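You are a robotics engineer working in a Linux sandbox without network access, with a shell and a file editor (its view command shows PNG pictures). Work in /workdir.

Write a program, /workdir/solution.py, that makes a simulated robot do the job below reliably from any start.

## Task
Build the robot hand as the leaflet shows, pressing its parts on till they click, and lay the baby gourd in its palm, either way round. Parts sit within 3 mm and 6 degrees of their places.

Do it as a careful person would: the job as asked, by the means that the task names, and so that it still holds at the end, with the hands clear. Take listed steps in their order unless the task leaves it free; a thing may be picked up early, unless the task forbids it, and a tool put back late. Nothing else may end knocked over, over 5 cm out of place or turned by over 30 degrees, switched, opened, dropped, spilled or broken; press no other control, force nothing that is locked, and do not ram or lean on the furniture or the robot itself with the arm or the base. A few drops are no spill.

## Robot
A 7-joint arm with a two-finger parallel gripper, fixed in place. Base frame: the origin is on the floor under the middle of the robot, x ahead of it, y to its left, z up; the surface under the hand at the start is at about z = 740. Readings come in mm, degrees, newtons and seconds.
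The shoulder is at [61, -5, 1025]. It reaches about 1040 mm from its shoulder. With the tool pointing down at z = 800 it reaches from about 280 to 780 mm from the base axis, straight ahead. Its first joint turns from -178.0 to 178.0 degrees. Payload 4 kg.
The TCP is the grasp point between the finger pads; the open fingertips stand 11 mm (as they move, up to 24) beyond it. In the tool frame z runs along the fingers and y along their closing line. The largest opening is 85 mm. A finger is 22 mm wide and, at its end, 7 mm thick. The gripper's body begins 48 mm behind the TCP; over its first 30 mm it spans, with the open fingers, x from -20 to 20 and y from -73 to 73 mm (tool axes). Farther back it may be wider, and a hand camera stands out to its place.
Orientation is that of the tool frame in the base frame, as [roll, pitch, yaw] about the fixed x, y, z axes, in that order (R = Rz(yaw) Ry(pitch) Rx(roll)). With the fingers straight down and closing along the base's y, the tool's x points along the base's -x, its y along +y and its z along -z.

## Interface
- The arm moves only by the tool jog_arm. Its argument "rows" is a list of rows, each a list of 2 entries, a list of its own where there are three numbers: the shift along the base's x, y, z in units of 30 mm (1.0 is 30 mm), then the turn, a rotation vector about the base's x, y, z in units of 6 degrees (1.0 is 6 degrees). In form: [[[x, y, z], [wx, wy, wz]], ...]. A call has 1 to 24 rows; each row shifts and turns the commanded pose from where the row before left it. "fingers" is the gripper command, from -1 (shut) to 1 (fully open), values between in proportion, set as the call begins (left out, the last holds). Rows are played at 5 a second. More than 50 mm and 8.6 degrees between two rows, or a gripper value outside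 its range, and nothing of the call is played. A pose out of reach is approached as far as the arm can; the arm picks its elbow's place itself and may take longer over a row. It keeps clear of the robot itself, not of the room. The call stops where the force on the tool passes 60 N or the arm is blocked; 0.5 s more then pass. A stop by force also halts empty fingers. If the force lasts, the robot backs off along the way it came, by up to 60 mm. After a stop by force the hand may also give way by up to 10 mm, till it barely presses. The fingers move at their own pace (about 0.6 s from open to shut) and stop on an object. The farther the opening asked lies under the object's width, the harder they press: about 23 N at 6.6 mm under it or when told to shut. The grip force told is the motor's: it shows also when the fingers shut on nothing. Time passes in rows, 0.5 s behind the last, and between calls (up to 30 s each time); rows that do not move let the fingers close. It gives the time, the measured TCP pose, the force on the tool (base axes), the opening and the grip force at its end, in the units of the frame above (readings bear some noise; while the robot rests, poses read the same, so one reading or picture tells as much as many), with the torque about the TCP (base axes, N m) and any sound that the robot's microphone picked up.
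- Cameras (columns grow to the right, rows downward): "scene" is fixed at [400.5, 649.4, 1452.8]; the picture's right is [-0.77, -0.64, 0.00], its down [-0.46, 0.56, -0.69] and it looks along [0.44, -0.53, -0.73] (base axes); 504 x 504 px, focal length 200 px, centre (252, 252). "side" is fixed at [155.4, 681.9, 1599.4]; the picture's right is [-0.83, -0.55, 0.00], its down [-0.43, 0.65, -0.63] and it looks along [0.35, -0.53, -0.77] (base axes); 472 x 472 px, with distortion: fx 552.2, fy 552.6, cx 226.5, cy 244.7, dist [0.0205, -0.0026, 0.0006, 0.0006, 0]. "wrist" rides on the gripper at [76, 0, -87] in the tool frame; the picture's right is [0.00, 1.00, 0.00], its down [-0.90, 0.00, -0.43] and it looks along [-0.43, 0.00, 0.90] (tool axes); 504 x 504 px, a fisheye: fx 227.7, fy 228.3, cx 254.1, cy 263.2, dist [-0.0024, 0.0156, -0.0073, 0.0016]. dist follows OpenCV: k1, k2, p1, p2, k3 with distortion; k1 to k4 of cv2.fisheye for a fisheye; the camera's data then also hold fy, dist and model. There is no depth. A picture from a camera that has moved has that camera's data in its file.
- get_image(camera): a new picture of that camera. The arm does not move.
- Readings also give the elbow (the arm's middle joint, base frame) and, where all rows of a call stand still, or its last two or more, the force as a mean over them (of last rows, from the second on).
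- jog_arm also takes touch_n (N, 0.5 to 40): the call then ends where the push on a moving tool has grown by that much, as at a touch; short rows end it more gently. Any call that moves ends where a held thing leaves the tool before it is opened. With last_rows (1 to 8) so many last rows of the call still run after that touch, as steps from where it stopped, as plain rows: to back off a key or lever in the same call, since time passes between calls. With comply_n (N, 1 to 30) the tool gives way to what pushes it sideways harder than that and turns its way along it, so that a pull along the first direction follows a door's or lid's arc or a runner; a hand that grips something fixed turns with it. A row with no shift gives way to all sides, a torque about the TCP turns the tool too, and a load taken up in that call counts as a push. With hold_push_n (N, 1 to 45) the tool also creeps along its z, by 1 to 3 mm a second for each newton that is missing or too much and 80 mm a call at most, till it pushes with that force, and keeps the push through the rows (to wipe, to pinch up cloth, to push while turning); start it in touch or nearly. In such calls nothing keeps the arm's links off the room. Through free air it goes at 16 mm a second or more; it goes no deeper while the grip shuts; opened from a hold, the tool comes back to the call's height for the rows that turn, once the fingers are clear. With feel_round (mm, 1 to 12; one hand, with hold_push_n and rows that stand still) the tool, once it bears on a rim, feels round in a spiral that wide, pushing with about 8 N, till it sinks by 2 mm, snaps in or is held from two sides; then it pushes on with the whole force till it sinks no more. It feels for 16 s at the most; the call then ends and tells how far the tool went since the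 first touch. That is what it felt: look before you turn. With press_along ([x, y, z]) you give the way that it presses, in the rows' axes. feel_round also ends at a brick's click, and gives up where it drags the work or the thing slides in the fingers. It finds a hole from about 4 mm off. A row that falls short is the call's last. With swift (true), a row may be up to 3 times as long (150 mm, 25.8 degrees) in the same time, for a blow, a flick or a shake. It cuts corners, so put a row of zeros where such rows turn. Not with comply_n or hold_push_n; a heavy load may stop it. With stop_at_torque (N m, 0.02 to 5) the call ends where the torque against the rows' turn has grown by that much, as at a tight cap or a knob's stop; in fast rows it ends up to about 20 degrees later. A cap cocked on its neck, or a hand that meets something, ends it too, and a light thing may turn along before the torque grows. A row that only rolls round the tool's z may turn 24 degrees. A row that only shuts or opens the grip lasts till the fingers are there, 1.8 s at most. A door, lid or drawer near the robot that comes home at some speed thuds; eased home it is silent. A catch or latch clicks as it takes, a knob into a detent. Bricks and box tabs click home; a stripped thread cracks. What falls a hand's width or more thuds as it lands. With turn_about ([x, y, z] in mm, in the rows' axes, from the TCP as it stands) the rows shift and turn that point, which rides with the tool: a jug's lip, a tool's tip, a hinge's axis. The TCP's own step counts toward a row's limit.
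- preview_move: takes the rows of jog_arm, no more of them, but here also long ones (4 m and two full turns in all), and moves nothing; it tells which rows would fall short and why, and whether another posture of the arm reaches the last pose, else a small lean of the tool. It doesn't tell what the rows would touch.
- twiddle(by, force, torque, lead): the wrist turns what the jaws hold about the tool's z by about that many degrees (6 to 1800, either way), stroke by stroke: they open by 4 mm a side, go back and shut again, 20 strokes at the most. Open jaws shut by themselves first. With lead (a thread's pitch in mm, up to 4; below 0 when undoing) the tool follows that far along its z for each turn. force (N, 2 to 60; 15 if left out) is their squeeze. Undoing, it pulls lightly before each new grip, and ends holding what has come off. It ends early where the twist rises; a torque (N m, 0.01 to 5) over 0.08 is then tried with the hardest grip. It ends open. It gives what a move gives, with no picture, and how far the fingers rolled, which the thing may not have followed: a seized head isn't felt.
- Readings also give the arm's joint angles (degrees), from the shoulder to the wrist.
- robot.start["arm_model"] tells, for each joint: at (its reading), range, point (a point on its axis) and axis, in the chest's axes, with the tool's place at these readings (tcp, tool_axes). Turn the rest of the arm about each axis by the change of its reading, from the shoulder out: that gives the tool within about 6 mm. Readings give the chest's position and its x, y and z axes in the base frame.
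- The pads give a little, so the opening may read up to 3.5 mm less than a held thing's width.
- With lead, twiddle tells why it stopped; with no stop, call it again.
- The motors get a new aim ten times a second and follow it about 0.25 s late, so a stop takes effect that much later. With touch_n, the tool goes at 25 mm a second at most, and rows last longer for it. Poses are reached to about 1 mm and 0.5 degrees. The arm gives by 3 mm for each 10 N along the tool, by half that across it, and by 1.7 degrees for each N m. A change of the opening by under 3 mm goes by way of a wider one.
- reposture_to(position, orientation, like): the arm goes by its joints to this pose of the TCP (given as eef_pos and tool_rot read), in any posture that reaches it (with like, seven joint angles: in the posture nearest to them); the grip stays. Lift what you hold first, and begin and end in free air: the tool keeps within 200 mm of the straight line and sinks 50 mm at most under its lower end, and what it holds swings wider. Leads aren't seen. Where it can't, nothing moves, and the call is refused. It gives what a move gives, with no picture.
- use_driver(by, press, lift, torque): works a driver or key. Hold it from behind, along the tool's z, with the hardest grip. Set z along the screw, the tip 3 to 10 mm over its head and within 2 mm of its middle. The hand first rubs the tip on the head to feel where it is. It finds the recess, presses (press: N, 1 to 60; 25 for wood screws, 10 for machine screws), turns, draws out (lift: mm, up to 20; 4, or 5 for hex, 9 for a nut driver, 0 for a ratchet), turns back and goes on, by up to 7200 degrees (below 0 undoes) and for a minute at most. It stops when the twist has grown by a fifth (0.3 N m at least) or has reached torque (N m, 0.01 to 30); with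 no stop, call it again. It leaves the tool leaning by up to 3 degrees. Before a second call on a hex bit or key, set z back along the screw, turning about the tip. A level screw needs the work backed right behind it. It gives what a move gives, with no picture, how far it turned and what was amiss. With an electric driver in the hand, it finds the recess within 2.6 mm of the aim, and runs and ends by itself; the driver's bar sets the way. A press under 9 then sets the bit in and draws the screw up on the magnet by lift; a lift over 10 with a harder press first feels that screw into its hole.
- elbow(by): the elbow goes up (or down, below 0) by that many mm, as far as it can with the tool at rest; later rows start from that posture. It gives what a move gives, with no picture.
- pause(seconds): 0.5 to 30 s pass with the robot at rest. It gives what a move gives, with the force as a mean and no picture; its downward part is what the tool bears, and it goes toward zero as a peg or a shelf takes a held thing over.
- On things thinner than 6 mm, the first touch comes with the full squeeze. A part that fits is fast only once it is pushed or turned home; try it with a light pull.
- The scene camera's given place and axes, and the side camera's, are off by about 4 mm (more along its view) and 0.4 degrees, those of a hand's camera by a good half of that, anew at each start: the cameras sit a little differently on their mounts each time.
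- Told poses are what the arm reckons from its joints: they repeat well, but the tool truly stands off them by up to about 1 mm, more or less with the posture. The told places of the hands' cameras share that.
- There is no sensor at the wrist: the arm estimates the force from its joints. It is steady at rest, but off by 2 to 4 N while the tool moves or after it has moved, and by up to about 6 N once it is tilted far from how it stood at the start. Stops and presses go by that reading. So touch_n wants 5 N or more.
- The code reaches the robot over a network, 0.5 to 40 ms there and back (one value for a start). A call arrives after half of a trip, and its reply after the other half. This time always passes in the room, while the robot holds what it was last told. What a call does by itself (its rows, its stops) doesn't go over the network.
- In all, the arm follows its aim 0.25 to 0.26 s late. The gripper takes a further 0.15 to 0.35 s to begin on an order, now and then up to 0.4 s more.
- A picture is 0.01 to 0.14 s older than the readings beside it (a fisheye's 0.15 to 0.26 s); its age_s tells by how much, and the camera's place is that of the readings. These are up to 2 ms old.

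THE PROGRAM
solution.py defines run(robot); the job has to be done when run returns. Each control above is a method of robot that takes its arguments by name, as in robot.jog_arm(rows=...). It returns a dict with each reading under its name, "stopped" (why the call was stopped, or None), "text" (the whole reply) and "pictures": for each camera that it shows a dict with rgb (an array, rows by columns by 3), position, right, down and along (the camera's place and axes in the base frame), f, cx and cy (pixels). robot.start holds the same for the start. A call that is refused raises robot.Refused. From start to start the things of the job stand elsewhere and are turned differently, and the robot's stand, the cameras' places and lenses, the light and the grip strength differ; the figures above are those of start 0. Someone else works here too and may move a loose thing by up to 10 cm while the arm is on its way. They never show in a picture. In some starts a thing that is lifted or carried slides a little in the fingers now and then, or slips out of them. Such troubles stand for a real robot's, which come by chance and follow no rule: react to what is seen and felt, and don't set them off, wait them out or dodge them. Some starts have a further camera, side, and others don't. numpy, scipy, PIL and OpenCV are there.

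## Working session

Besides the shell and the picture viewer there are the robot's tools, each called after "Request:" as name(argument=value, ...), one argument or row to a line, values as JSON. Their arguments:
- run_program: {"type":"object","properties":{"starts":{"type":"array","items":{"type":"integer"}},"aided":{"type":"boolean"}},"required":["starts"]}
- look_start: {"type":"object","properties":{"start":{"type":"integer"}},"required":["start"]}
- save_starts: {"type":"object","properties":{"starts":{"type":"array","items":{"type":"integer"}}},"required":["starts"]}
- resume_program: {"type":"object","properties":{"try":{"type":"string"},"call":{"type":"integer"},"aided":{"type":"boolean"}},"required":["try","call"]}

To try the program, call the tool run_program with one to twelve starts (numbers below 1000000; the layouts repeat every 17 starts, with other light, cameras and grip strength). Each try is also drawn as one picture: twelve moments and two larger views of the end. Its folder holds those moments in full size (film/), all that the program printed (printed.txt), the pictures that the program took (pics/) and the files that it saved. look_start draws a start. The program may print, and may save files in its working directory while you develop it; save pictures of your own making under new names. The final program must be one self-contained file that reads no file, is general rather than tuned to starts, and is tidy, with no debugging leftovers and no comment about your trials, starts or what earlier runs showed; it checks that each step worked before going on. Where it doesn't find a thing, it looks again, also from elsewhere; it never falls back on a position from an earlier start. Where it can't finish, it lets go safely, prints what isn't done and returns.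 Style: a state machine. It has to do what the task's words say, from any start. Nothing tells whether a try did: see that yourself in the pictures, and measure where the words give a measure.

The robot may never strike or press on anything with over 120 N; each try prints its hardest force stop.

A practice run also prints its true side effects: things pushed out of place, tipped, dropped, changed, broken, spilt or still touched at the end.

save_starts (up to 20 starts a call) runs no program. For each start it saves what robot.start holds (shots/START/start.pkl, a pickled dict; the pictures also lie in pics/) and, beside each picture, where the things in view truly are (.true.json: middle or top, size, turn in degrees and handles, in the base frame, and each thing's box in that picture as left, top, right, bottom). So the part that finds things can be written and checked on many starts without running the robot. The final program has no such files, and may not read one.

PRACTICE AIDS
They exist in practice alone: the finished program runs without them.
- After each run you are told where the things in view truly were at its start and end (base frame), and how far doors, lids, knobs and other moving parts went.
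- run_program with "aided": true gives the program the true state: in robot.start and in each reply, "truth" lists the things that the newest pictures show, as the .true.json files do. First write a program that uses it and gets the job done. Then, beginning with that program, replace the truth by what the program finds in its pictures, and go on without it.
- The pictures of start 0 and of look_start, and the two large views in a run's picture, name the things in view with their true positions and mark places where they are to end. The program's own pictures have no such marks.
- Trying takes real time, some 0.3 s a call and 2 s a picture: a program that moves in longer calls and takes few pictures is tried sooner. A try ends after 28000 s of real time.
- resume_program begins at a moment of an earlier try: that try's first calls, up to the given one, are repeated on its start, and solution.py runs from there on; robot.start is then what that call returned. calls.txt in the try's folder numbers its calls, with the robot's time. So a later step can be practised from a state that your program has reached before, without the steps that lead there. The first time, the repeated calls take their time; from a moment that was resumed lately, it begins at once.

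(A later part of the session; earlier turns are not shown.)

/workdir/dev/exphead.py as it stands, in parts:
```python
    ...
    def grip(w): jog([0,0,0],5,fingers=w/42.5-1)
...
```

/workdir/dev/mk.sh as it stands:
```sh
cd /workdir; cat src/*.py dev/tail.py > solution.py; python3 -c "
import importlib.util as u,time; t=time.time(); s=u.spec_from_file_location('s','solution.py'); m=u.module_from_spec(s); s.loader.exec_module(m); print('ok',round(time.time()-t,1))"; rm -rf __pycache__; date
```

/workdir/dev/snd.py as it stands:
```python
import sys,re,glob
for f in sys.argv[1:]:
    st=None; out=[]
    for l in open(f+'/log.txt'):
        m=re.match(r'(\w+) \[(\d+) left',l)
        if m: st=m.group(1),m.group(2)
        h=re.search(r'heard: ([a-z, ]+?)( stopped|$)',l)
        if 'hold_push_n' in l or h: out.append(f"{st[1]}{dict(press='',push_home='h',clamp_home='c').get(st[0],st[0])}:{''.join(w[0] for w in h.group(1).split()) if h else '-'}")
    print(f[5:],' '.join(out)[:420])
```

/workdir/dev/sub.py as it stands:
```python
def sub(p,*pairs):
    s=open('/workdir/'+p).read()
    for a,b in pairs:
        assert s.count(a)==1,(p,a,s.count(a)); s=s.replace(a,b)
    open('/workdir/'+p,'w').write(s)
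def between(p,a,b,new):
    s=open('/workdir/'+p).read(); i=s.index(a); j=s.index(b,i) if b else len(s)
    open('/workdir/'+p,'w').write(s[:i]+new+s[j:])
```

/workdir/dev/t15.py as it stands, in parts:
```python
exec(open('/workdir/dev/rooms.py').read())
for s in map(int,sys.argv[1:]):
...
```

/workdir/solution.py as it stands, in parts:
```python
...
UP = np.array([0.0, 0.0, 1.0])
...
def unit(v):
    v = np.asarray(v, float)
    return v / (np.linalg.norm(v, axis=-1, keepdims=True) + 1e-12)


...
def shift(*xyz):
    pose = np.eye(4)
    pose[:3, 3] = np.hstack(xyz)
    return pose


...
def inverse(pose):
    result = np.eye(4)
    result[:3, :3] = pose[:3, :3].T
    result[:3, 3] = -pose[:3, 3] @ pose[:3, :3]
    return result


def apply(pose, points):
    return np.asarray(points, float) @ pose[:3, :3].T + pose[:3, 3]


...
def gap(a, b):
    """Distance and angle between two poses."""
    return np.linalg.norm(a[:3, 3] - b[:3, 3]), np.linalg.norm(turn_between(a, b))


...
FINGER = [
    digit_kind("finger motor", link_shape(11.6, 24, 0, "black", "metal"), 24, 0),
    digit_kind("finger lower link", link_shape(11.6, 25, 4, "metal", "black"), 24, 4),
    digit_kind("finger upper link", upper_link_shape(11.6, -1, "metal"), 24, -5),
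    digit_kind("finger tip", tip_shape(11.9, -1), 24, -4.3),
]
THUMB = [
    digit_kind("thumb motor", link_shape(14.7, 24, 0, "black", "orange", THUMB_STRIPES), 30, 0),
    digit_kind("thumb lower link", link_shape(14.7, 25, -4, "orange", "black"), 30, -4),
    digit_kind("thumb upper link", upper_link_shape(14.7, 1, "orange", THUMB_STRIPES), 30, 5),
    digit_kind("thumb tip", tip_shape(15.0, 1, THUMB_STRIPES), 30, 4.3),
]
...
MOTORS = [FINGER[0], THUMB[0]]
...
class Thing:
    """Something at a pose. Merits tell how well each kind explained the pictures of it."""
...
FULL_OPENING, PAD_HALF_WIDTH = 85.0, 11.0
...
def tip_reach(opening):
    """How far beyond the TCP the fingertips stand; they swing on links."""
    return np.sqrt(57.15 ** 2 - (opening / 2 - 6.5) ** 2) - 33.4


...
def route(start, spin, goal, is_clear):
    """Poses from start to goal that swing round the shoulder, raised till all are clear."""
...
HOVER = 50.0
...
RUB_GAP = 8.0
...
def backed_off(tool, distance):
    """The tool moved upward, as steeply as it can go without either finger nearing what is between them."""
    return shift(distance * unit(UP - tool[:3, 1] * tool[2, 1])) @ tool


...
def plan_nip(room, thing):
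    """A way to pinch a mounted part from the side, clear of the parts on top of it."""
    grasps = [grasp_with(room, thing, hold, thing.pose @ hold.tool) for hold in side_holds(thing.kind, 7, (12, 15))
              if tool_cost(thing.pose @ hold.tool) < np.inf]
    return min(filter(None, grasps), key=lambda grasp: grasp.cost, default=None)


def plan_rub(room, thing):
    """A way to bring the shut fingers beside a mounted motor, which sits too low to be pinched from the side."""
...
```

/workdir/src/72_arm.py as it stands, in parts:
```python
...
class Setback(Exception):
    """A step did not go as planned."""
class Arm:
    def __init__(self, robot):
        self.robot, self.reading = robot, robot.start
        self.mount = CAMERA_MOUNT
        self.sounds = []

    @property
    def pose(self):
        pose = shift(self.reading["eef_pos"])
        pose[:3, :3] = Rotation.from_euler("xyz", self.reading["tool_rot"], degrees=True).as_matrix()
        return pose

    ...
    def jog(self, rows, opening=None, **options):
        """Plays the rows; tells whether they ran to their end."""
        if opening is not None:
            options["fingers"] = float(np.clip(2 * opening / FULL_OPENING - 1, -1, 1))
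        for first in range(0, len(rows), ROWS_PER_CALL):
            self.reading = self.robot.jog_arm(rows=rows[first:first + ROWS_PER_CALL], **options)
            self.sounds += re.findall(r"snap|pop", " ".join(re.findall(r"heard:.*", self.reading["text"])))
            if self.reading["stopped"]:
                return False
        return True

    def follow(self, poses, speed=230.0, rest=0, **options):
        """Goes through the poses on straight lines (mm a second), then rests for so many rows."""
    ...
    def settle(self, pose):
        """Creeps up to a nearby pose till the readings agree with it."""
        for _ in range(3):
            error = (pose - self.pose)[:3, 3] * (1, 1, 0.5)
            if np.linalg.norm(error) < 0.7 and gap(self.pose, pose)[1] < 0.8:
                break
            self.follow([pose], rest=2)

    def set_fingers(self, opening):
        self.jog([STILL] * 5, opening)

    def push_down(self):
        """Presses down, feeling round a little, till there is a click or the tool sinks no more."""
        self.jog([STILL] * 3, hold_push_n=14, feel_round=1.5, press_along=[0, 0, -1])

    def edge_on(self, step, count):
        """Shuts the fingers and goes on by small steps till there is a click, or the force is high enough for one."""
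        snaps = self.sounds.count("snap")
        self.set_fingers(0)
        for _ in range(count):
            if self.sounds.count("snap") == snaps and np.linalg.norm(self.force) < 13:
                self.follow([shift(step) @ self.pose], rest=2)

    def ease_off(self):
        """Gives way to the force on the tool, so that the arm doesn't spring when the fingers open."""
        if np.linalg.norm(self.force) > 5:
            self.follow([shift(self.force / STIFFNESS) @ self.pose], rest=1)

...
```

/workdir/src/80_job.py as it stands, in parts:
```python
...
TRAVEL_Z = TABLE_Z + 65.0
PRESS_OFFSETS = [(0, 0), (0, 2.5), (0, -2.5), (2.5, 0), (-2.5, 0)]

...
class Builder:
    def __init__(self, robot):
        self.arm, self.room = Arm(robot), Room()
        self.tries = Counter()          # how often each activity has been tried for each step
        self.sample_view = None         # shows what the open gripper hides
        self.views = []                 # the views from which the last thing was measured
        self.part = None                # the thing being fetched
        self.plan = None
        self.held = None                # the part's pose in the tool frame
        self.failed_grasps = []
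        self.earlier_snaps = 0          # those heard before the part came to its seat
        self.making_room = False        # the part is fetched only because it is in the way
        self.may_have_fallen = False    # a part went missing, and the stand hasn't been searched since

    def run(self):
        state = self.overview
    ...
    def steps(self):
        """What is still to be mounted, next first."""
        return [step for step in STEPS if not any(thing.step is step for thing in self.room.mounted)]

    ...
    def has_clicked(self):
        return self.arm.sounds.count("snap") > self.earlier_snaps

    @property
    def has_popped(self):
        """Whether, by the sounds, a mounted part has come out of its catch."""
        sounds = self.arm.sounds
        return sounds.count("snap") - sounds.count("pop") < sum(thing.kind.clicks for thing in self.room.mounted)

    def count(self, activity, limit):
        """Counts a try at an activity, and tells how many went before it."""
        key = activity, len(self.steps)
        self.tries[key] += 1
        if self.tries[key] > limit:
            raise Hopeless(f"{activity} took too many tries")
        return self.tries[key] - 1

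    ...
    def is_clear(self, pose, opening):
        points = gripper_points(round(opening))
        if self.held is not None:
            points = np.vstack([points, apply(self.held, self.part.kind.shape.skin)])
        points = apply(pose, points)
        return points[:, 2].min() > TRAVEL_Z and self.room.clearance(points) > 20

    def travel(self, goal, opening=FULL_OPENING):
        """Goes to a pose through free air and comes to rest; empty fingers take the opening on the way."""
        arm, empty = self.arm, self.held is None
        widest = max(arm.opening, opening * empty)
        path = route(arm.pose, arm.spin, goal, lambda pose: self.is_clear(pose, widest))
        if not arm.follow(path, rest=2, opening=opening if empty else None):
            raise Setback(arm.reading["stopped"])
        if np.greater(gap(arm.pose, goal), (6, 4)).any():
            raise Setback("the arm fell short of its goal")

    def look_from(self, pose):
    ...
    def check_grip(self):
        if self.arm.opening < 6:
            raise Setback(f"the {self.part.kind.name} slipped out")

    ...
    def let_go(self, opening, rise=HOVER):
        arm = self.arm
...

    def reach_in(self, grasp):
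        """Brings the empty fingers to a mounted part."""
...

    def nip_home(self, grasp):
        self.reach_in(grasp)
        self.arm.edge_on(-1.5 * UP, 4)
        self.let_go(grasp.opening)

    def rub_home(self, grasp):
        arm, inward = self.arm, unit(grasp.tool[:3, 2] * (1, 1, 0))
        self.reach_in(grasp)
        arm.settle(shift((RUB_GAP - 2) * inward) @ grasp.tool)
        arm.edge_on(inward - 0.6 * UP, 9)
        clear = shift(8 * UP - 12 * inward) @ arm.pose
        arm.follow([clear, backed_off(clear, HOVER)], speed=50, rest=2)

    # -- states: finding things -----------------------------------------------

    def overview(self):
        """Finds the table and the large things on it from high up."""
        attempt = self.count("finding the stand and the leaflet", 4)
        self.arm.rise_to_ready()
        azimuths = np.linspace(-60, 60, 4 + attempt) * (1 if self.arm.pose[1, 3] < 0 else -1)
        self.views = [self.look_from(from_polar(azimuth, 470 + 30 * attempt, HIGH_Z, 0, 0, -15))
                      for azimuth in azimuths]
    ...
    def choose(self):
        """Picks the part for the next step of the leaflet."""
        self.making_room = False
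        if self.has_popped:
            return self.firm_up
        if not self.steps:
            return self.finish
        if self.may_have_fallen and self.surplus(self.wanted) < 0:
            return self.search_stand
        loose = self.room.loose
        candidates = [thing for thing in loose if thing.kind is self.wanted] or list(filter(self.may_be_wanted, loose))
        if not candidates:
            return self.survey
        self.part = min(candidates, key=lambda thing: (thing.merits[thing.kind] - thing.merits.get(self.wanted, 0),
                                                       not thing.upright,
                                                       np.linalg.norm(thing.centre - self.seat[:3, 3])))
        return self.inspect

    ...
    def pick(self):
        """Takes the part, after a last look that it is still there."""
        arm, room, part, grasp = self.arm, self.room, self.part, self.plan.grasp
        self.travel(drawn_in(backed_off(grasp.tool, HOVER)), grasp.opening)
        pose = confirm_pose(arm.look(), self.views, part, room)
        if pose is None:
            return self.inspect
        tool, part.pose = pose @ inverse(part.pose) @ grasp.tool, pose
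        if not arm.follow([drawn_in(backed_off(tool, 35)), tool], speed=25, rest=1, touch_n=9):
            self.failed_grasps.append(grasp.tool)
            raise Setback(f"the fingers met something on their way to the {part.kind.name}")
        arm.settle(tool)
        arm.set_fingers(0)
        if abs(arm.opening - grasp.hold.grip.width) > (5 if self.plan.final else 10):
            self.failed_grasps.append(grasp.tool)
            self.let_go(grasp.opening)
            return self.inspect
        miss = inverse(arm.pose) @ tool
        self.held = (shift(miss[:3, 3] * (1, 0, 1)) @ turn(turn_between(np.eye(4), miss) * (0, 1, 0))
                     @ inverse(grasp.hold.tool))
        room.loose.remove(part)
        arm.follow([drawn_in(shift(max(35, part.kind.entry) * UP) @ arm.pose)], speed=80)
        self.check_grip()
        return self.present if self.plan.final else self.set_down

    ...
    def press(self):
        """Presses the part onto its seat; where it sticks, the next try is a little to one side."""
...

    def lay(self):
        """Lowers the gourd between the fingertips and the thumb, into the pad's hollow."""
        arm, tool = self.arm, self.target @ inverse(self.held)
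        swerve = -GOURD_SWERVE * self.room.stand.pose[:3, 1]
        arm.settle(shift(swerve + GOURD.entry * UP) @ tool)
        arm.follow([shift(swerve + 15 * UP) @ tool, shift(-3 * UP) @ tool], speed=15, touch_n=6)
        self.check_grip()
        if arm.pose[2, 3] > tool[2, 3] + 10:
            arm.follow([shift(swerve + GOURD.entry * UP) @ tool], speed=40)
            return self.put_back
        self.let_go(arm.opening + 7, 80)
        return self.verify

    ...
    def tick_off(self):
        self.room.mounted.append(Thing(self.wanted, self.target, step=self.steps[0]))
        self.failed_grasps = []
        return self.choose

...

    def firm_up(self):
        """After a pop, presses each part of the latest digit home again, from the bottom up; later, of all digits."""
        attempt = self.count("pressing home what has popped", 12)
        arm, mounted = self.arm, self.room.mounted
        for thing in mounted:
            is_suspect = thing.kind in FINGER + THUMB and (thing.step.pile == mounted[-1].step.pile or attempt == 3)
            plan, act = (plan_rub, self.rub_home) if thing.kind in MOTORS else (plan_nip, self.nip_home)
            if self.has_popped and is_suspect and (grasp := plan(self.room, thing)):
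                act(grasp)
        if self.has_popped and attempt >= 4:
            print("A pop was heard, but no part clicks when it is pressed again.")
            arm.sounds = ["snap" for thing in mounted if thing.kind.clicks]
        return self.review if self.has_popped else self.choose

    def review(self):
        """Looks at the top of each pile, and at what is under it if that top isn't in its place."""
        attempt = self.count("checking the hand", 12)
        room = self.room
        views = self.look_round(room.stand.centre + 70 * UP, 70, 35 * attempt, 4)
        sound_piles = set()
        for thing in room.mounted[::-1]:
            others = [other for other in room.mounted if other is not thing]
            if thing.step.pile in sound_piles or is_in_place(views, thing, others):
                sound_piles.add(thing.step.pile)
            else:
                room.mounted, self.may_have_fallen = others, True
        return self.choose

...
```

```bash
cd /workdir && cat dev/exp2.py | head -60; cat src/70_reach.py | sed -n 40,90p
```

```text
np.set_printoptions(precision=1,suppress=True)
A=[None]
class _R:
    def __init__(s,r): s.r=r; s.start=r.start; s.Refused=r.Refused
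    def jog_arm(s,**k):
        l=s.r.jog_arm(**k); h=[x[:50] for x in l['text'].split('\n') if 'heard' in x or 'stopped' in x]
        if h: print('   !',l['eef_pos'],l['ft_force'],l['grip_width'],*h)
        return l
    def __getattr__(s,n): return getattr(s.r,n)
def say(t): l=A[0].reading; print(t,l['eef_pos'],l['ft_force'],l['wrist_torque'],l['grip_width'])
def rel(d,w=(0,0,0),n=1,rest=2,**k): return A[0].jog([[list(np.array(d)/30/n),list(np.array(w)/6/n)]]*n+[STILL]*rest,**k)
def begin(robot): A[0]=Arm(_R(robot)); return A[0]
def poke(p,pitch=25,down=0.0,n=10):
    a=A[0]; a.set_fingers(0)
    T=turn(0,-pitch,0)@frame([0,-1,0],-UP); T=shift(np.array(p)-apply(T,(11,0,tip_reach(0))))@T
    a.follow([shift(-25,0,110)@T,shift(-25,0,10)@T,shift(-3,0,0)@T],speed=60,rest=2); a.settle(shift(-3,0,0)@T); say('pre'); k=len(a.sounds); out=[]
    for i in range(n):
        rel((0.6,0,-down*.6)); out.append(a.force[0])
        if len(a.sounds)>k or abs(a.force[0])>10: break
    print('poke',np.array(out))
    for i in range(4):
        if len(a.sounds)>k: break
        rel((0,0,-1)); say('rub')
    a.follow([shift(-25,0,10)@T,shift(-25,0,110)@T],speed=60,rest=2)


def drawn_in(pose):
    """The pose, moved toward the shoulder as far as it takes to be within the arm's length."""
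    wrist = wrist_of(pose)
    excess = np.hypot(*wrist[:2]) - np.sqrt(max(0, (LONGEST_SPAN - 1) ** 2 - wrist[2] ** 2))
    return shift(-max(0, excess) * unit(wrist[:2]), 0) @ pose


def from_polar(azimuth, radius, height, twist=0.0, lean_x=0.0, lean_y=0.0):
    return (shift(SHOULDER[:2], 0) @ yawed(azimuth) @ shift(radius, 0, height)
            @ turn(lean_x, lean_y, 0) @ yawed(twist) @ FINGERS_DOWN)


def to_polar(pose, spin):
    """Numbers that can be blended without winding the last joint, now at spin, past its stop."""
    offset = pose[:3, 3] - SHOULDER
    local = yawed(-bearing(offset)) @ pose @ inverse(FINGERS_DOWN)
    quaternion = Rotation.from_matrix(local[:3, :3]).as_quat()
    twist = spin + wrap(2 * np.degrees(np.arctan2(quaternion[2], quaternion[3])) - spin)
    lean = turn_between(yawed(twist), local)
    return np.array([bearing(offset), np.hypot(*offset[:2]), pose[2, 3], twist, *lean[:2]])


def route(start, spin, goal, is_clear):
    """Poses from start to goal that swing round the shoulder, raised till all are clear."""
    a, b = to_polar(start, spin), to_polar(goal, wrist_angles(goal)[2])
    change = b - a
    arc = np.radians(abs(change[0])) * max(a[1], b[1])
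    turning = np.hypot(change[0] + change[3], np.hypot(*change[4:]))
    count = 2 + int(max(np.linalg.norm([arc, *change[1:3]]) / 38, turning / 7.5))
    stations = np.linspace(a, b, count)
    progress = np.linspace(0, 1, count)
    inner = np.max([a[1] - 0.6 * arc * progress, b[1] - 0.6 * arc * (1 - progress), np.full(count, 560)], 0)
    stations[:, 1] = np.minimum(stations[:, 1], inner)
    poses, unchecked = np.zeros((count, 4, 4)), np.ones(count, bool)
    for _ in range(40):
        blocked = np.zeros(count, bool)
        for i in np.flatnonzero(unchecked):
            poses[i] = drawn_in(from_polar(*stations[i]))
            blocked[i] = not is_clear(poses[i])
        if not blocked.any():
            break
        heights = stations[:, 2] + 10 * ndimage.binary_dilation(blocked)
        heights = np.minimum(np.maximum.accumulate(heights), np.maximum.accumulate(heights[::-1])[::-1])
        unchecked, stations[:, 2] = heights > stations[:, 2], heights
    return [*poses, goal]
```

```bash
cd /workdir && ls runs/020_start21; grep -n -A28 "def press" runs/020_start21/solution.py 2>/dev/null | head -70; awk '/^press \[9 left/{f=1} /^choose \[8/{f=0} f' runs/020_start21/log.txt | cut -c1-250 | sed 's/ J \[[^]]*\]//'
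```

```text
calls.txt
film
film.png
log.txt
pics
printed.txt
rec.pkl
solution.py
1944:    def press(self):
1945-        """Brings the part down onto its seat, and presses it there unless it goes on another part.
1946-
1947-        Such a part is let go first: clicking in the fingers, it would tug the one below out of its catch.
1948-        """
1949-        arm, kind = self.arm, self.part.kind
1950-        attempt = self.count(f"pressing on the {kind.name}", 3 * len(PRESS_OFFSETS)) % len(PRESS_OFFSETS)
1951-        tool = self.target @ shift(PRESS_OFFSETS[attempt], 0) @ inverse(self.held)
1952-        above, self.earlier_snaps = shift(kind.entry * UP) @ tool, arm.sounds.count("snap")
1953-
1954-        def is_down():
1955-            return arm.pose[2, 3] - tool[2, 3] < (OVER_CATCH + 2 if kind in STACKED else 3)
1956-
1957-        if arm.follow([above], speed=25, rest=1, touch_n=9):
1958-            arm.settle(above)
1959-        self.check_grip()
1960-        if kind in STACKED:
1961-            arm.follow([shift(OVER_CATCH * UP) @ tool], speed=12, rest=2)
1962-        if not is_down():
1963-            arm.push_down()
1964-        if self.has_clicked or is_down():
1965-            self.let_go(self.plan.grasp.hold.grip.width + 12, 45)
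1966-            return self.push_home
1967-        arm.ease_off()
1968-        arm.follow([shift((above[2, 3] + 18 - arm.pose[2, 3]) * UP) @ arm.pose], speed=40)
1969-        self.check_grip()
1970-        return self.put_back if attempt == len(PRESS_OFFSETS) - 1 else self.present
1971-
1972-    def push_home(self):
press [9 left] t=546.3 real=543 cpu=33
      #319 5 {'touch_n': 9} 548.0 [500.6, -72.6, 880.1] [179.8, 0.2, -11.4] F [1.1, 0.4, -1.5] w 30.0
      #320 3  549.2 [500.7, -71.2, 880.1] [179.8, 0.2, -11.4] F [0.5, -0.5, -0.9] w 30.0
      #321 6  550.9 [500.3, -71.3, 871.7] [-179.8, 0.0, -11.4] F [0.4, 0.9, -2.1] w 30.0
      #322 5 {'fingers': -0.01} 552.9 [500.4, -71.3, 871.8] [-179.8, 0.0, -11.4] F [0.2, 0.8, -1.3] w 42.0
      #323 6  554.6 [500.1, -72.0, 917.0] [-179.8, -0.1, -11.4] F [0.5, 1.6, -0.6] w 42.0
push_home [9 left] t=554.6 real=548 cpu=33
      #324 5 {'fingers': -1.0} 556.7 [500.0, -72.0, 916.8] [-179.8, 0.0, -11.4] F [0.5, 1.8, -0.4] w 0.0
      #325 3  557.9 [503.7, -71.7, 901.0] [-179.8, 0.0, -11.4] F [1.5, 0.6, -0.5] w 0.0
      #326 3 {'hold_push_n': 14} 575.0 [504.2, -71.9, 895.7] [-179.9, 0.0, -11.0] F [0.4, -0.4, 4.8] w 0.0 the tool went since the first touch: [-0.1, 0.2, -0.9] heard: snap, pop
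      #327 3  576.1 [498.7, -70.7, 913.1] [-179.9, 0.0, -11.9] F [1.0, 0.7, -1.7] w 0.0
```

```bash
cd /workdir && grep -n "OVER_CATCH =" runs/020_start21/solution.py; cat > /tmp/e1.py <<'EOF'
import sys; sys.path.insert(0,'/workdir/dev')
from sub import *
sub('src/72_arm.py',
('        self.sounds = []\n','        self.snaps = self.pops = 0      # how often a catch was heard to take, and to give\n'),
('''            self.sounds += re.findall(r"snap|pop", " ".join(re.findall(r"heard:.*", self.reading["text"])))
''','''            heard = " ".join(re.findall(r"heard:.*", self.reading["text"]))
            self.snaps, self.pops = self.snaps + heard.count("snap"), self.pops + heard.count("pop")
'''))
between('src/72_arm.py','    def edge_on','    def ease_off','''    def edge_on(self, step, limit):
        """Goes on by small steps till there is a click or more than the force for one; tells how many it took."""
        snaps, taken = self.snaps, 0
        while taken < limit and self.snaps == snaps and np.linalg.norm(self.force) < 11:
            self.follow([shift(step) @ self.pose], rest=2)
            taken += 1
        return taken

''')
sub('src/80_job.py',
('''PRESS_OFFSETS = [''','''OVER_CATCH = 3.5        # so high over its seat, a part is on its peg but can't click yet
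PRESS_OFFSETS = ['''),
('''        self.earlier_snaps = 0          # those heard before the part came to its seat
''','''        self.earlier_snaps = 0          # those heard before the part came to its seat
        self.earlier_pops = 0           # those heard before this step of the leaflet
        self.pops_at_rub = 0            # those heard before a motor was last rubbed home
        self.popped_piles = set()
'''),
('self.arm.sounds.count("snap") > self.earlier_snaps','self.arm.snaps > self.earlier_snaps'),
('''        if self.has_popped:
            return self.firm_up
''','''        if self.open_catches > 0 and not any(step.kind.clicks for step in self.steps):
            return self.firm_up
'''),
('''        if pose is None:
            return self.search_stand
''','''        if pose is None:
            self.may_have_fallen = True
            return self.review
'''),
('''        self.room.mounted.append(Thing(self.wanted, self.target, step=self.steps[0]))
        self.failed_grasps = []
''','''        step = self.steps[0]
        if self.arm.pops > self.earlier_pops:
            self.popped_piles.add(step.pile)
        self.room.mounted.append(Thing(step.kind, self.target, step=step))
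        self.failed_grasps, self.earlier_pops = [], self.arm.pops
'''))
between('src/80_job.py','    def has_popped','    def count','''    def open_catches(self):
        """How many of the mounted parts have, by the sounds, come out of their catches."""
        return sum(thing.kind.clicks for thing in self.room.mounted) - self.arm.snaps + self.arm.pops

''')
between('src/80_job.py','    def travel','        if np.greater(gap(arm.pose, goal)','''    def travel(self, goal, opening=FULL_OPENING):
        """Goes to a pose through free air and comes to rest; empty fingers take the opening once they are clear."""
        arm = self.arm
        openings = [arm.opening, opening] if self.held is None and abs(opening - arm.opening) > 1 else [arm.opening]
        path = route(arm.pose, arm.spin, goal, lambda pose: all(self.is_clear(pose, each) for each in openings))
        if len(openings) > 1 and arm.follow(path[:1]):
            arm.set_fingers(opening)
        if not arm.follow(path, rest=2):
            raise Setback(arm.reading["stopped"])
''')
between('src/80_job.py','    def nip_home','    # -- states: finding','''    def nip_home(self, grasp):
        """Pinches a mounted part from the side and bears down on it."""
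        arm = self.arm
        self.reach_in(grasp)
        arm.set_fingers(0)
        taken = arm.edge_on(-1.3 * UP, 4)
        arm.follow([shift(1.3 * max(0, taken - 1) * UP) @ arm.pose], rest=1)
        arm.set_fingers(grasp.opening)
        arm.follow([backed_off(arm.pose, HOVER)], speed=50, rest=2)

    def rub_home(self, grasp):
        """Strokes down the side of a mounted part with the shut fingers' tips."""
        arm, inward = self.arm, unit(grasp.tool[:3, 2] * (1, 1, 0))
        self.reach_in(grasp)
        self.pops_at_rub = arm.pops
        arm.settle(shift((RUB_GAP - 2) * inward) @ grasp.tool)
        arm.edge_on(inward - 0.6 * UP, 9)
        clear = shift(-14 * inward) @ arm.pose
        arm.follow([clear, backed_off(clear, HOVER)], speed=40, rest=2)

''')
between('src/80_job.py','    def press(self)','    def lay(self)','''    def press(self):
        """Presses the part onto its seat; where it sticks, the next try is a little to one side.

        Clicking in the fingers, a part tugs at those below it, so on a pile that has popped it is let go first.
        """
        arm, kind = self.arm, self.part.kind
        attempt = self.count(f"pressing on the {kind.name}", 3 * len(PRESS_OFFSETS)) % len(PRESS_OFFSETS)
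        tool = self.target @ shift(PRESS_OFFSETS[attempt], 0) @ inverse(self.held)
        above, deep_enough, self.earlier_snaps = shift(kind.entry * UP) @ tool, tool[2, 3] + 3, arm.snaps
        if arm.follow([above], speed=25, rest=1, touch_n=9):
            arm.settle(above)
        self.check_grip()
        if self.steps[0].pile in self.popped_piles:
            arm.follow([shift(OVER_CATCH * UP) @ tool], speed=12, rest=2)
            deep_enough = tool[2, 3] + OVER_CATCH + 1.5
        if arm.pose[2, 3] > deep_enough:
            arm.push_down()
        if self.has_clicked or arm.pose[2, 3] <= deep_enough:
            self.let_go(self.plan.grasp.hold.grip.width + 12, 45)
            return self.push_home
        arm.ease_off()
        arm.follow([shift((above[2, 3] + 18 - arm.pose[2, 3]) * UP) @ arm.pose], speed=40)
        self.check_grip()
        return self.put_back if attempt == len(PRESS_OFFSETS) - 1 else self.present

    def push_home(self):
        """Presses on the part's top with shut fingers, if it has still to click."""
        arm, kind = self.arm, self.part.kind
        if kind.clicks and not self.has_clicked:
            start, fingertips = arm.pose, apply(arm.pose, (0, 0, tip_reach(0)))
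            arm.set_fingers(0)
            arm.settle(shift(apply(self.target, kind.shape.top + 5 * UP) - fingertips) @ start)
            arm.edge_on(-1.3 * UP, 10)
            arm.follow([shift(25 * UP) @ arm.pose], speed=70, rest=1)
        return self.tick_off if self.has_clicked else self.verify

''')
between('src/80_job.py','    def firm_up','    def review','''    def firm_up(self):
        """Presses home again what may have popped.

        A motor is the likeliest to have done so, but it comes last, as a click above it would pop it anew.
        """
        attempt = self.count("pressing home what has popped", 12)
        arm, room = self.arm, self.room
        suspects = [thing for thing in room.mounted
                    if thing.kind in FINGER + THUMB and (thing.step.pile in self.popped_piles or attempt == 4)]
        for thing in suspects:
            due_to_motor = 1 if arm.pops > self.pops_at_rub else 0
            if thing.kind not in MOTORS and self.open_catches > due_to_motor and (grasp := plan_nip(room, thing)):
                self.nip_home(grasp)
        for thing in suspects:
            if thing.kind in MOTORS and self.open_catches > 0 and (grasp := plan_rub(room, thing)):
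                self.rub_home(grasp)
        if self.open_catches > 0 and attempt >= 6:
            print("A pop was heard, but no part clicks when it is pressed again.")
            arm.snaps += self.open_catches
        return self.review if self.open_catches > 0 else self.choose

''')
EOF
python3 /tmp/e1.py && grep -n "sounds\|has_popped" src/*.py; bash dev/mk.sh; echo '
STEPS[:]=[s for s in STEPS if s.kind in THUMB]' >> solution.py; python3 -c "import ast;ast.parse(open('solution.py').read())"
```

```text
1617:OVER_CATCH = 3.0        # so high over its seat, a part is on its peg but can't click yet
src/80_job.py:69:        """How many of the mounted parts have, by the sounds, come out of their catches."""
ok 0.5
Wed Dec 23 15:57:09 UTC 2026
```

Request:
run_program(
  starts=[18,20,22,26,30,33,2,25],
)

```text
start 18: the program ran to its end; ended at 480 s after 303 calls; force stops 0; side effects: none; picture: runs/030_start18/film.png
truly, at the start (base frame, mm): robot hand stand middle [594.0, -18.0, 772.0], turned -89.0 degrees; palm pad middle [835.0, -360.0, 751.0], turned -19.0 degrees; baby gourd middle [548.0, -216.0, 772.0], turned -90.0 degrees; driver board middle [730.0, -299.0, 757.0], turned -30.0 degrees; palm cover middle [531.0, -477.0, 749.0], turned 97.0 degrees; finger motor middle [759.0, 253.0, 756.0], turned -86.0 degrees; finger lower link middle [464.0, 47.0, 756.0], turned 120.0 degrees; finger upper link middle [831.0, 172.0, 755.0], turned 105.0 degrees; finger tip middle [734.0, 31.0, 756.0], turned 63.0 degrees; finger motor middle [552.0, 178.0, 765.0], turned 6.0 degrees; finger lower link middle [551.0, 224.0, 765.0], turned 105.0 degrees; finger upper link middle [572.0, 308.0, 764.0], turned 43.0 degrees; finger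 tip middle [536.0, 425.0, 760.0], turned 106.0 degrees; finger motor middle [785.0, 64.0, 756.0], turned 61.0 degrees; finger lower link middle [766.0, -222.0, 756.0], turned 45.0 degrees; finger upper link middle [713.0, 220.0, 753.0], turned 59.0 degrees
truly, at the end (base frame, mm): robot hand stand middle [594.0, -18.0, 772.0], turned -89.0 degrees; palm pad middle [835.0, -360.0, 751.0], turned -19.0 degrees; baby gourd middle [548.0, -216.0, 772.0], turned -90.0 degrees; driver board middle [730.0, -299.0, 757.0], turned -30.0 degrees; palm cover middle [531.0, -477.0, 749.0], turned 97.0 degrees; finger motor middle [759.0, 253.0, 756.0], turned -86.0 degrees; finger lower link middle [464.0, 47.0, 756.0], turned 120.0 degrees; finger upper link middle [831.0, 172.0, 755.0], turned 105.0 degrees; finger tip middle [734.0, 31.0, 756.0], turned 63.0 degrees; finger motor middle [552.0, 178.0, 765.0], turned 6.0 degrees; finger lower link middle [551.0, 224.0, 765.0], turned 105.0 degrees; finger upper link middle [572.0, 308.0, 764.0], turned 43.0 degrees; finger tip middle [479.0, 460.0, 756.0], turned 80.0 degrees; finger motor middle [785.0, 64.0, 756.0], turned 61.0 degrees; finger lower link middle [766.0, -222.0, 756.0], turned 45.0 degrees; finger upper link middle [597.0, -343.0, 764.0], turned 140.0 degrees
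Setback: the thumb lower link slipped out
The hand is built and holds the gourd.
left 0 real 432 cpu 36

start 20: the program ran to its end; ended at 271 s after 164 calls; force stops 0; side effects: none; picture: runs/030_start20/film.png
truly, at the start (base frame, mm): robot hand stand middle [469.0, 7.0, 772.0], turned -89.0 degrees; palm pad middle [407.0, -327.0, 760.0], turned -93.0 degrees; baby gourd middle [314.0, -257.0, 763.0], turned 75.0 degrees; driver board middle [309.0, 29.0, 748.0], turned -41.0 degrees; palm cover middle [517.0, -344.0, 758.0], turned 149.0 degrees; finger motor middle [678.0, 334.0, 756.0], turned -9.0 degrees; finger lower link middle [592.0, 55.0, 756.0], turned -10.0 degrees; finger upper link middle [285.0, 323.0, 755.0], turned 178.0 degrees; finger tip middle [360.0, 228.0, 765.0], turned 22.0 degrees; finger motor middle [468.0, 428.0, 765.0], turned -93.0 degrees; finger lower link middle [595.0, 207.0, 752.0], turned -1.0 degrees; finger upper link middle [602.0, 422.0, 752.0], turned -158.0 degrees; finger tip middle [630.0, 162.0, 756.0], turned 99.0 degrees; finger motor middle [303.0, -75.0, 756.0], turned -110.0 degrees; finger lower link middle [627.0, -59.0, 756.0], turned 60.0 degrees; finger upper link middle [573.0, 153.0, 760.0], turned 38.0 degrees
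truly, at the end (base frame, mm): robot hand stand middle [469.0, 7.0, 772.0], turned -89.0 degrees; palm pad middle [407.0, -327.0, 760.0], turned -93.0 degrees; baby gourd middle [314.0, -257.0, 763.0], turned 75.0 degrees; driver board middle [309.0, 29.0, 748.0], turned -41.0 degrees; palm cover middle [517.0, -344.0, 758.0], turned 149.0 degrees; finger motor middle [678.0, 334.0, 756.0], turned -9.0 degrees; finger lower link middle [592.0, 55.0, 756.0], turned -10.0 degrees; finger upper link middle [285.0, 323.0, 755.0], turned 178.0 degrees; finger tip middle [360.0, 228.0, 765.0], turned 22.0 degrees; finger motor middle [468.0, 428.0, 765.0], turned -93.0 degrees; finger lower link middle [595.0, 207.0, 752.0], turned -1.0 degrees; finger upper link middle [602.0, 422.0, 752.0], turned -158.0 degrees; finger tip middle [630.0, 162.0, 756.0], turned 99.0 degrees; finger motor middle [303.0, -75.0, 756.0], turned -110.0 degrees; finger lower link middle [627.0, -59.0, 756.0], turned 60.0 degrees; finger upper link middle [573.0, 153.0, 760.0], turned 38.0 degrees
The hand is built and holds the gourd.
left 0 real 262 cpu 23

start 22: the program ran to its end; ended at 337 s after 206 calls; force stops 0; side effects: none; picture: runs/030_start22/film.png
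truly, at the start (base frame, mm): robot hand stand middle [481.0, 256.0, 772.0], turned -46.0 degrees; palm pad middle [733.0, -127.0, 756.0], turned 111.0 degrees; baby gourd middle [681.0, 274.0, 767.0], turned -134.0 degrees; driver board middle [378.0, 360.0, 757.0], turned 169.0 degrees; palm cover middle [775.0, 245.0, 749.0], turned 77.0 degrees; finger motor middle [398.0, 612.0, 756.0], turned 47.0 degrees; finger lower link middle [283.0, 376.0, 765.0], turned 177.0 degrees; finger upper link middle [172.0, 520.0, 764.0], turned 122.0 degrees; finger tip middle [519.0, 527.0, 756.0], turned -146.0 degrees; finger motor middle [246.0, 235.0, 756.0], turned -96.0 degrees; finger lower link middle [189.0, 460.0, 765.0], turned 161.0 degrees; finger upper link middle [364.0, 138.0, 755.0], turned -82.0 degrees; finger tip middle [559.0, 481.0, 756.0], turned 6.0 degrees; finger motor middle [192.0, 309.0, 756.0], turned 132.0 degrees; finger lower link middle [241.0, 500.0, 765.0], turned 59.0 degrees; finger upper link middle [597.0, 409.0, 755.0], turned 49.0 degrees
truly, at the end (base frame, mm): robot hand stand middle [481.0, 256.0, 772.0], turned -46.0 degrees; palm pad middle [733.0, -127.0, 756.0], turned 111.0 degrees; baby gourd middle [681.0, 274.0, 767.0], turned -134.0 degrees; driver board middle [378.0, 360.0, 757.0], turned 169.0 degrees; palm cover middle [775.0, 245.0, 749.0], turned 77.0 degrees; finger motor middle [398.0, 612.0, 756.0], turned 47.0 degrees; finger lower link middle [283.0, 376.0, 765.0], turned 177.0 degrees; finger upper link middle [172.0, 520.0, 764.0], turned 122.0 degrees; finger tip middle [519.0, 527.0, 756.0], turned -146.0 degrees; finger motor middle [246.0, 235.0, 756.0], turned -96.0 degrees; finger lower link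 middle [189.0, 460.0, 765.0], turned 161.0 degrees; finger upper link middle [364.0, 138.0, 755.0], turned -82.0 degrees; finger tip middle [559.0, 481.0, 756.0], turned 6.0 degrees; finger motor middle [192.0, 309.0, 756.0], turned 132.0 degrees; finger lower link middle [241.0, 500.0, 765.0], turned 59.0 degrees; finger upper link middle [597.0, 409.0, 755.0], turned 49.0 degrees
The hand is built and holds the gourd.
left 0 real 309 cpu 28

start 26: the program ran to its end; ended at 372 s after 211 calls; force stops 0; side effects: none; picture: runs/030_start26/film.png
truly, at the start (base frame, mm): robot hand stand middle [664.0, -46.0, 772.0], turned 1.0 degrees; palm pad middle [495.0, -454.0, 757.0], turned -1.0 degrees; baby gourd middle [548.0, -266.0, 772.0], turned -90.0 degrees; driver board middle [469.0, -103.0, 748.0], turned -116.0 degrees; palm cover middle [458.0, -248.0, 749.0], turned -44.0 degrees; finger motor middle [819.0, 240.0, 756.0], turned -81.0 degrees; finger lower link middle [615.0, 289.0, 765.0], turned -148.0 degrees; finger upper link middle [580.0, 184.0, 764.0], turned 116.0 degrees; finger tip middle [803.0, 97.0, 756.0], turned -163.0 degrees; finger motor middle [429.0, 246.0, 752.0], turned -22.0 degrees; finger lower link middle [461.0, -20.0, 756.0], turned -173.0 degrees; finger upper link middle [468.0, 177.0, 764.0], turned -121.0 degrees; finger tip middle [457.0, 33.0, 756.0], turned -49.0 degrees; finger motor middle [632.0, 128.0, 765.0], turned -178.0 degrees; finger lower link middle [512.0, 335.0, 765.0], turned 41.0 degrees; finger upper link middle [750.0, 201.0, 755.0], turned 98.0 degrees
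truly, at the end (base frame, mm): robot hand stand middle [664.0, -46.0, 772.0], turned 1.0 degrees; palm pad middle [495.0, -454.0, 757.0], turned -1.0 degrees; baby gourd middle [548.0, -266.0, 772.0], turned -90.0 degrees; driver board middle [469.0, -103.0, 748.0], turned -116.0 degrees; palm cover middle [458.0, -248.0, 749.0], turned -44.0 degrees; finger motor middle [819.0, 240.0, 756.0], turned -81.0 degrees; finger lower link middle [615.0, 289.0, 765.0], turned -148.0 degrees; finger upper link middle [580.0, 184.0, 764.0], turned 116.0 degrees; finger tip middle [803.0, 97.0, 756.0], turned -163.0 degrees; finger motor middle [429.0, 246.0, 752.0], turned -22.0 degrees; finger lower link middle [461.0, -20.0, 756.0], turned -173.0 degrees; finger upper link middle [468.0, 177.0, 764.0], turned -121.0 degrees; finger tip middle [457.0, 33.0, 756.0], turned -49.0 degrees; finger motor middle [632.0, 128.0, 765.0], turned -178.0 degrees; finger lower link middle [512.0, 335.0, 765.0], turned 41.0 degrees; finger upper link middle [750.0, 201.0, 755.0], turned 98.0 degrees
The hand is built and holds the gourd.
left 0 real 328 cpu 25

start 30: the program ran to its end; ended at 378 s after 226 calls; force stops 0; side effects: none; picture: runs/030_start30/film.png
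truly, at the start (base frame, mm): robot hand stand middle [322.0, -378.0, 772.0], turned -130.0 degrees; palm pad middle [-39.0, -562.0, 751.0], turned -158.0 degrees; baby gourd middle [378.0, -626.0, 763.0], turned -136.0 degrees; driver board middle [0.0, -688.0, 754.0], turned 25.0 degrees; palm cover middle [186.0, -621.0, 758.0], turned 49.0 degrees; finger motor middle [614.0, -310.0, 752.0], turned -162.0 degrees; finger lower link middle [419.0, -183.0, 765.0], turned -134.0 degrees; finger upper link middle [494.0, -28.0, 755.0], turned 104.0 degrees; finger tip middle [548.0, -227.0, 765.0], turned -65.0 degrees; finger motor middle [179.0, -298.0, 756.0], turned -38.0 degrees; finger lower link middle [628.0, -2.0, 756.0], turned 83.0 degrees; finger upper link middle [691.0, -136.0, 759.0], turned -99.0 degrees; finger tip middle [454.0, -234.0, 765.0], turned -123.0 degrees; finger motor middle [685.0, -62.0, 756.0], turned 3.0 degrees; finger lower link middle [296.0, -219.0, 756.0], turned -85.0 degrees; finger upper link middle [523.0, -94.0, 764.0], turned 119.0 degrees
truly, at the end (base frame, mm): robot hand stand middle [322.0, -378.0, 772.0], turned -130.0 degrees; palm pad middle [-39.0, -562.0, 751.0], turned -158.0 degrees; baby gourd middle [378.0, -626.0, 763.0], turned -136.0 degrees; driver board middle [0.0, -688.0, 754.0], turned 25.0 degrees; palm cover middle [133.0, -581.0, 758.0], turned 46.0 degrees; finger motor middle [614.0, -310.0, 752.0], turned -162.0 degrees; finger lower link middle [419.0, -183.0, 765.0], turned -134.0 degrees; finger upper link middle [494.0, -28.0, 755.0], turned 104.0 degrees; finger tip middle [548.0, -227.0, 765.0], turned -65.0 degrees; finger motor middle [179.0, -298.0, 756.0], turned -38.0 degrees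; finger lower link middle [628.0, -2.0, 756.0], turned 83.0 degrees; finger upper link middle [691.0, -136.0, 759.0], turned -99.0 degrees; finger tip middle [454.0, -234.0, 765.0], turned -123.0 degrees; finger motor middle [685.0, -62.0, 756.0], turned 3.0 degrees; finger lower link middle [296.0, -219.0, 756.0], turned -85.0 degrees; finger upper link middle [523.0, -94.0, 764.0], turned 119.0 degrees
The hand is built and holds the gourd.
left 0 real 371 cpu 29

start 33: the program ran to its end; ended at 276 s after 157 calls; force stops 0; side effects: none; picture: runs/030_start33/film.png
truly, at the start (base frame, mm): robot hand stand middle [515.0, 239.0, 772.0], turned -93.0 degrees; palm pad middle [359.0, -104.0, 751.0], turned 119.0 degrees; baby gourd middle [448.0, 34.0, 772.0], turned -90.0 degrees; driver board middle [409.0, -230.0, 748.0], turned -76.0 degrees; palm cover middle [740.0, -93.0, 749.0], turned -130.0 degrees; finger motor middle [454.0, 493.0, 765.0], turned 83.0 degrees; finger lower link middle [494.0, 536.0, 765.0], turned -67.0 degrees; finger upper link middle [688.0, 505.0, 755.0], turned -4.0 degrees; finger tip middle [372.0, 665.0, 756.0], turned -147.0 degrees; finger motor middle [486.0, 342.0, 752.0], turned 89.0 degrees; finger lower link middle [358.0, 360.0, 756.0], turned -23.0 degrees; finger upper link middle [352.0, 566.0, 755.0], turned 101.0 degrees; finger tip middle [358.0, 492.0, 756.0], turned 154.0 degrees; finger motor middle [369.0, 257.0, 756.0], turned -171.0 degrees; finger lower link middle [569.0, 530.0, 765.0], turned -140.0 degrees; finger upper link middle [677.0, 659.0, 755.0], turned 50.0 degrees
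truly, at the end (base frame, mm): robot hand stand middle [515.0, 239.0, 772.0], turned -93.0 degrees; palm pad middle [359.0, -104.0, 751.0], turned 119.0 degrees; baby gourd middle [448.0, 34.0, 772.0], turned -90.0 degrees; driver board middle [409.0, -230.0, 748.0], turned -76.0 degrees; palm cover middle [740.0, -93.0, 749.0], turned -130.0 degrees; finger motor middle [454.0, 493.0, 765.0], turned 83.0 degrees; finger lower link middle [494.0, 536.0, 765.0], turned -67.0 degrees; finger upper link middle [688.0, 505.0, 755.0], turned -4.0 degrees; finger tip middle [372.0, 665.0, 756.0], turned -147.0 degrees; finger motor middle [486.0, 342.0, 752.0], turned 89.0 degrees; finger lower link middle [358.0, 360.0, 756.0], turned -23.0 degrees; finger upper link middle [352.0, 566.0, 755.0], turned 101.0 degrees; finger tip middle [358.0, 492.0, 756.0], turned 154.0 degrees; finger motor middle [369.0, 257.0, 756.0], turned -171.0 degrees; finger lower link middle [569.0, 530.0, 765.0], turned -140.0 degrees; finger upper link middle [677.0, 659.0, 755.0], turned 50.0 degrees
The hand is built and holds the gourd.
left 0 real 297 cpu 23

start 2: the program ran to its end; ended at 313 s after 188 calls; force stops 0; side effects: none; picture: runs/030_start2/film.png
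truly, at the start (base frame, mm): robot hand stand middle [518.0, 50.0, 772.0], turned -90.0 degrees; palm pad middle [424.0, -326.0, 759.0], turned -148.0 degrees; baby gourd middle [383.0, -155.0, 763.0], turned -102.0 degrees; driver board middle [540.0, -139.0, 757.0], turned -115.0 degrees; palm cover middle [679.0, -208.0, 751.0], turned 131.0 degrees; finger motor middle [442.0, 511.0, 756.0], turned 172.0 degrees; finger lower link middle [572.0, 523.0, 756.0], turned 17.0 degrees; finger upper link middle [800.0, 250.0, 755.0], turned 7.0 degrees; finger tip middle [736.0, 325.0, 756.0], turned 17.0 degrees; finger motor middle [384.0, 26.0, 756.0], turned 97.0 degrees; finger lower link middle [541.0, 264.0, 765.0], turned -77.0 degrees; finger upper link middle [343.0, 370.0, 755.0], turned 46.0 degrees; finger tip middle [645.0, 115.0, 756.0], turned 73.0 degrees; finger motor middle [360.0, 222.0, 756.0], turned -163.0 degrees; finger lower link middle [442.0, 444.0, 765.0], turned 91.0 degrees; finger upper link middle [444.0, 328.0, 764.0], turned -62.0 degrees
truly, at the end (base frame, mm): robot hand stand middle [518.0, 50.0, 772.0], turned -90.0 degrees; palm pad middle [424.0, -326.0, 759.0], turned -148.0 degrees; baby gourd middle [383.0, -155.0, 763.0], turned -102.0 degrees; driver board middle [540.0, -139.0, 757.0], turned -115.0 degrees; palm cover middle [679.0, -208.0, 751.0], turned 131.0 degrees; finger motor middle [442.0, 511.0, 756.0], turned 172.0 degrees; finger lower link middle [572.0, 523.0, 756.0], turned 17.0 degrees; finger upper link middle [800.0, 250.0, 755.0], turned 7.0 degrees; finger tip middle [736.0, 325.0, 756.0], turned 17.0 degrees; finger motor middle [384.0, 26.0, 756.0], turned 97.0 degrees; finger lower link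 middle [541.0, 264.0, 765.0], turned -77.0 degrees; finger upper link middle [343.0, 370.0, 755.0], turned 46.0 degrees; finger tip middle [645.0, 115.0, 756.0], turned 73.0 degrees; finger motor middle [360.0, 222.0, 756.0], turned -163.0 degrees; finger lower link middle [442.0, 444.0, 765.0], turned 91.0 degrees; finger upper link middle [444.0, 328.0, 764.0], turned -62.0 degrees
The hand is built and holds the gourd.
left 0 real 291 cpu 23

start 25: the program ran to its end; ended at 301 s after 183 calls; force stops 0; side effects: none; picture: runs/030_start25/film.png
truly, at the start (base frame, mm): robot hand stand middle [513.0, -97.0, 772.0], turned -97.0 degrees; palm pad middle [364.0, -572.0, 756.0], turned 58.0 degrees; baby gourd middle [435.0, -353.0, 772.0], turned -92.0 degrees; driver board middle [694.0, -176.0, 748.0], turned -51.0 degrees; palm cover middle [752.0, -370.0, 749.0], turned -125.0 degrees; finger motor middle [393.0, 42.0, 752.0], turned 80.0 degrees; finger lower link middle [657.0, 205.0, 756.0], turned 175.0 degrees; finger upper link middle [561.0, 174.0, 764.0], turned 174.0 degrees; finger tip middle [443.0, 238.0, 765.0], turned -83.0 degrees; finger motor middle [650.0, 365.0, 756.0], turned -31.0 degrees; finger lower link middle [560.0, 242.0, 765.0], turned -180.0 degrees; finger upper link middle [437.0, 296.0, 764.0], turned 167.0 degrees; finger tip middle [675.0, 85.0, 756.0], turned -139.0 degrees; finger motor middle [350.0, 210.0, 756.0], turned -76.0 degrees; finger lower link middle [677.0, -16.0, 756.0], turned 80.0 degrees; finger upper link middle [346.0, 3.0, 755.0], turned -32.0 degrees
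truly, at the end (base frame, mm): robot hand stand middle [513.0, -97.0, 772.0], turned -97.0 degrees; palm pad middle [364.0, -572.0, 756.0], turned 58.0 degrees; baby gourd middle [435.0, -353.0, 772.0], turned -92.0 degrees; driver board middle [694.0, -176.0, 748.0], turned -51.0 degrees; palm cover middle [752.0, -370.0, 749.0], turned -125.0 degrees; finger motor middle [393.0, 42.0, 752.0], turned 80.0 degrees; finger lower link middle [657.0, 205.0, 756.0], turned 175.0 degrees; finger upper link middle [561.0, 174.0, 764.0], turned 174.0 degrees; finger tip middle [443.0, 238.0, 765.0], turned -83.0 degrees; finger motor middle [650.0, 365.0, 756.0], turned -31.0 degrees; finger lower link middle [560.0, 242.0, 765.0], turned -180.0 degrees; finger upper link middle [437.0, 296.0, 764.0], turned 167.0 degrees; finger tip middle [675.0, 85.0, 756.0], turned -139.0 degrees; finger motor middle [350.0, 210.0, 756.0], turned -76.0 degrees; finger lower link middle [677.0, -16.0, 756.0], turned 80.0 degrees; finger upper link middle [346.0, 3.0, 755.0], turned -32.0 degrees
The hand is built and holds the gourd.
left 0 real 306 cpu 26
```

```bash
cd /workdir; python3 dev/snd.py runs/030_* | cut -c1-330
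```

```text
030_start18 4:s 3:sp 2:s 1:sp 0firm_up:s 0firm_up:s
030_start2 4:s 3:sp 2h:s 1h:s 0firm_up:s
030_start20 4:s 3:s 2:ps 1h:s 0firm_up:s
030_start22 4:s 3:sp 2h:s 1h:s 0firm_up:s
030_start25 4:s 3:sp 2h:s 1h:s 0firm_up:s
030_start26 4:s 3:sp 2h:s 1h:s 0firm_up:s
030_start30 4:s 3:sp 2h:s 1h:s 0firm_up:s
030_start33 4:s 3:sp 2h:s 1h:s 0firm_up:s
```

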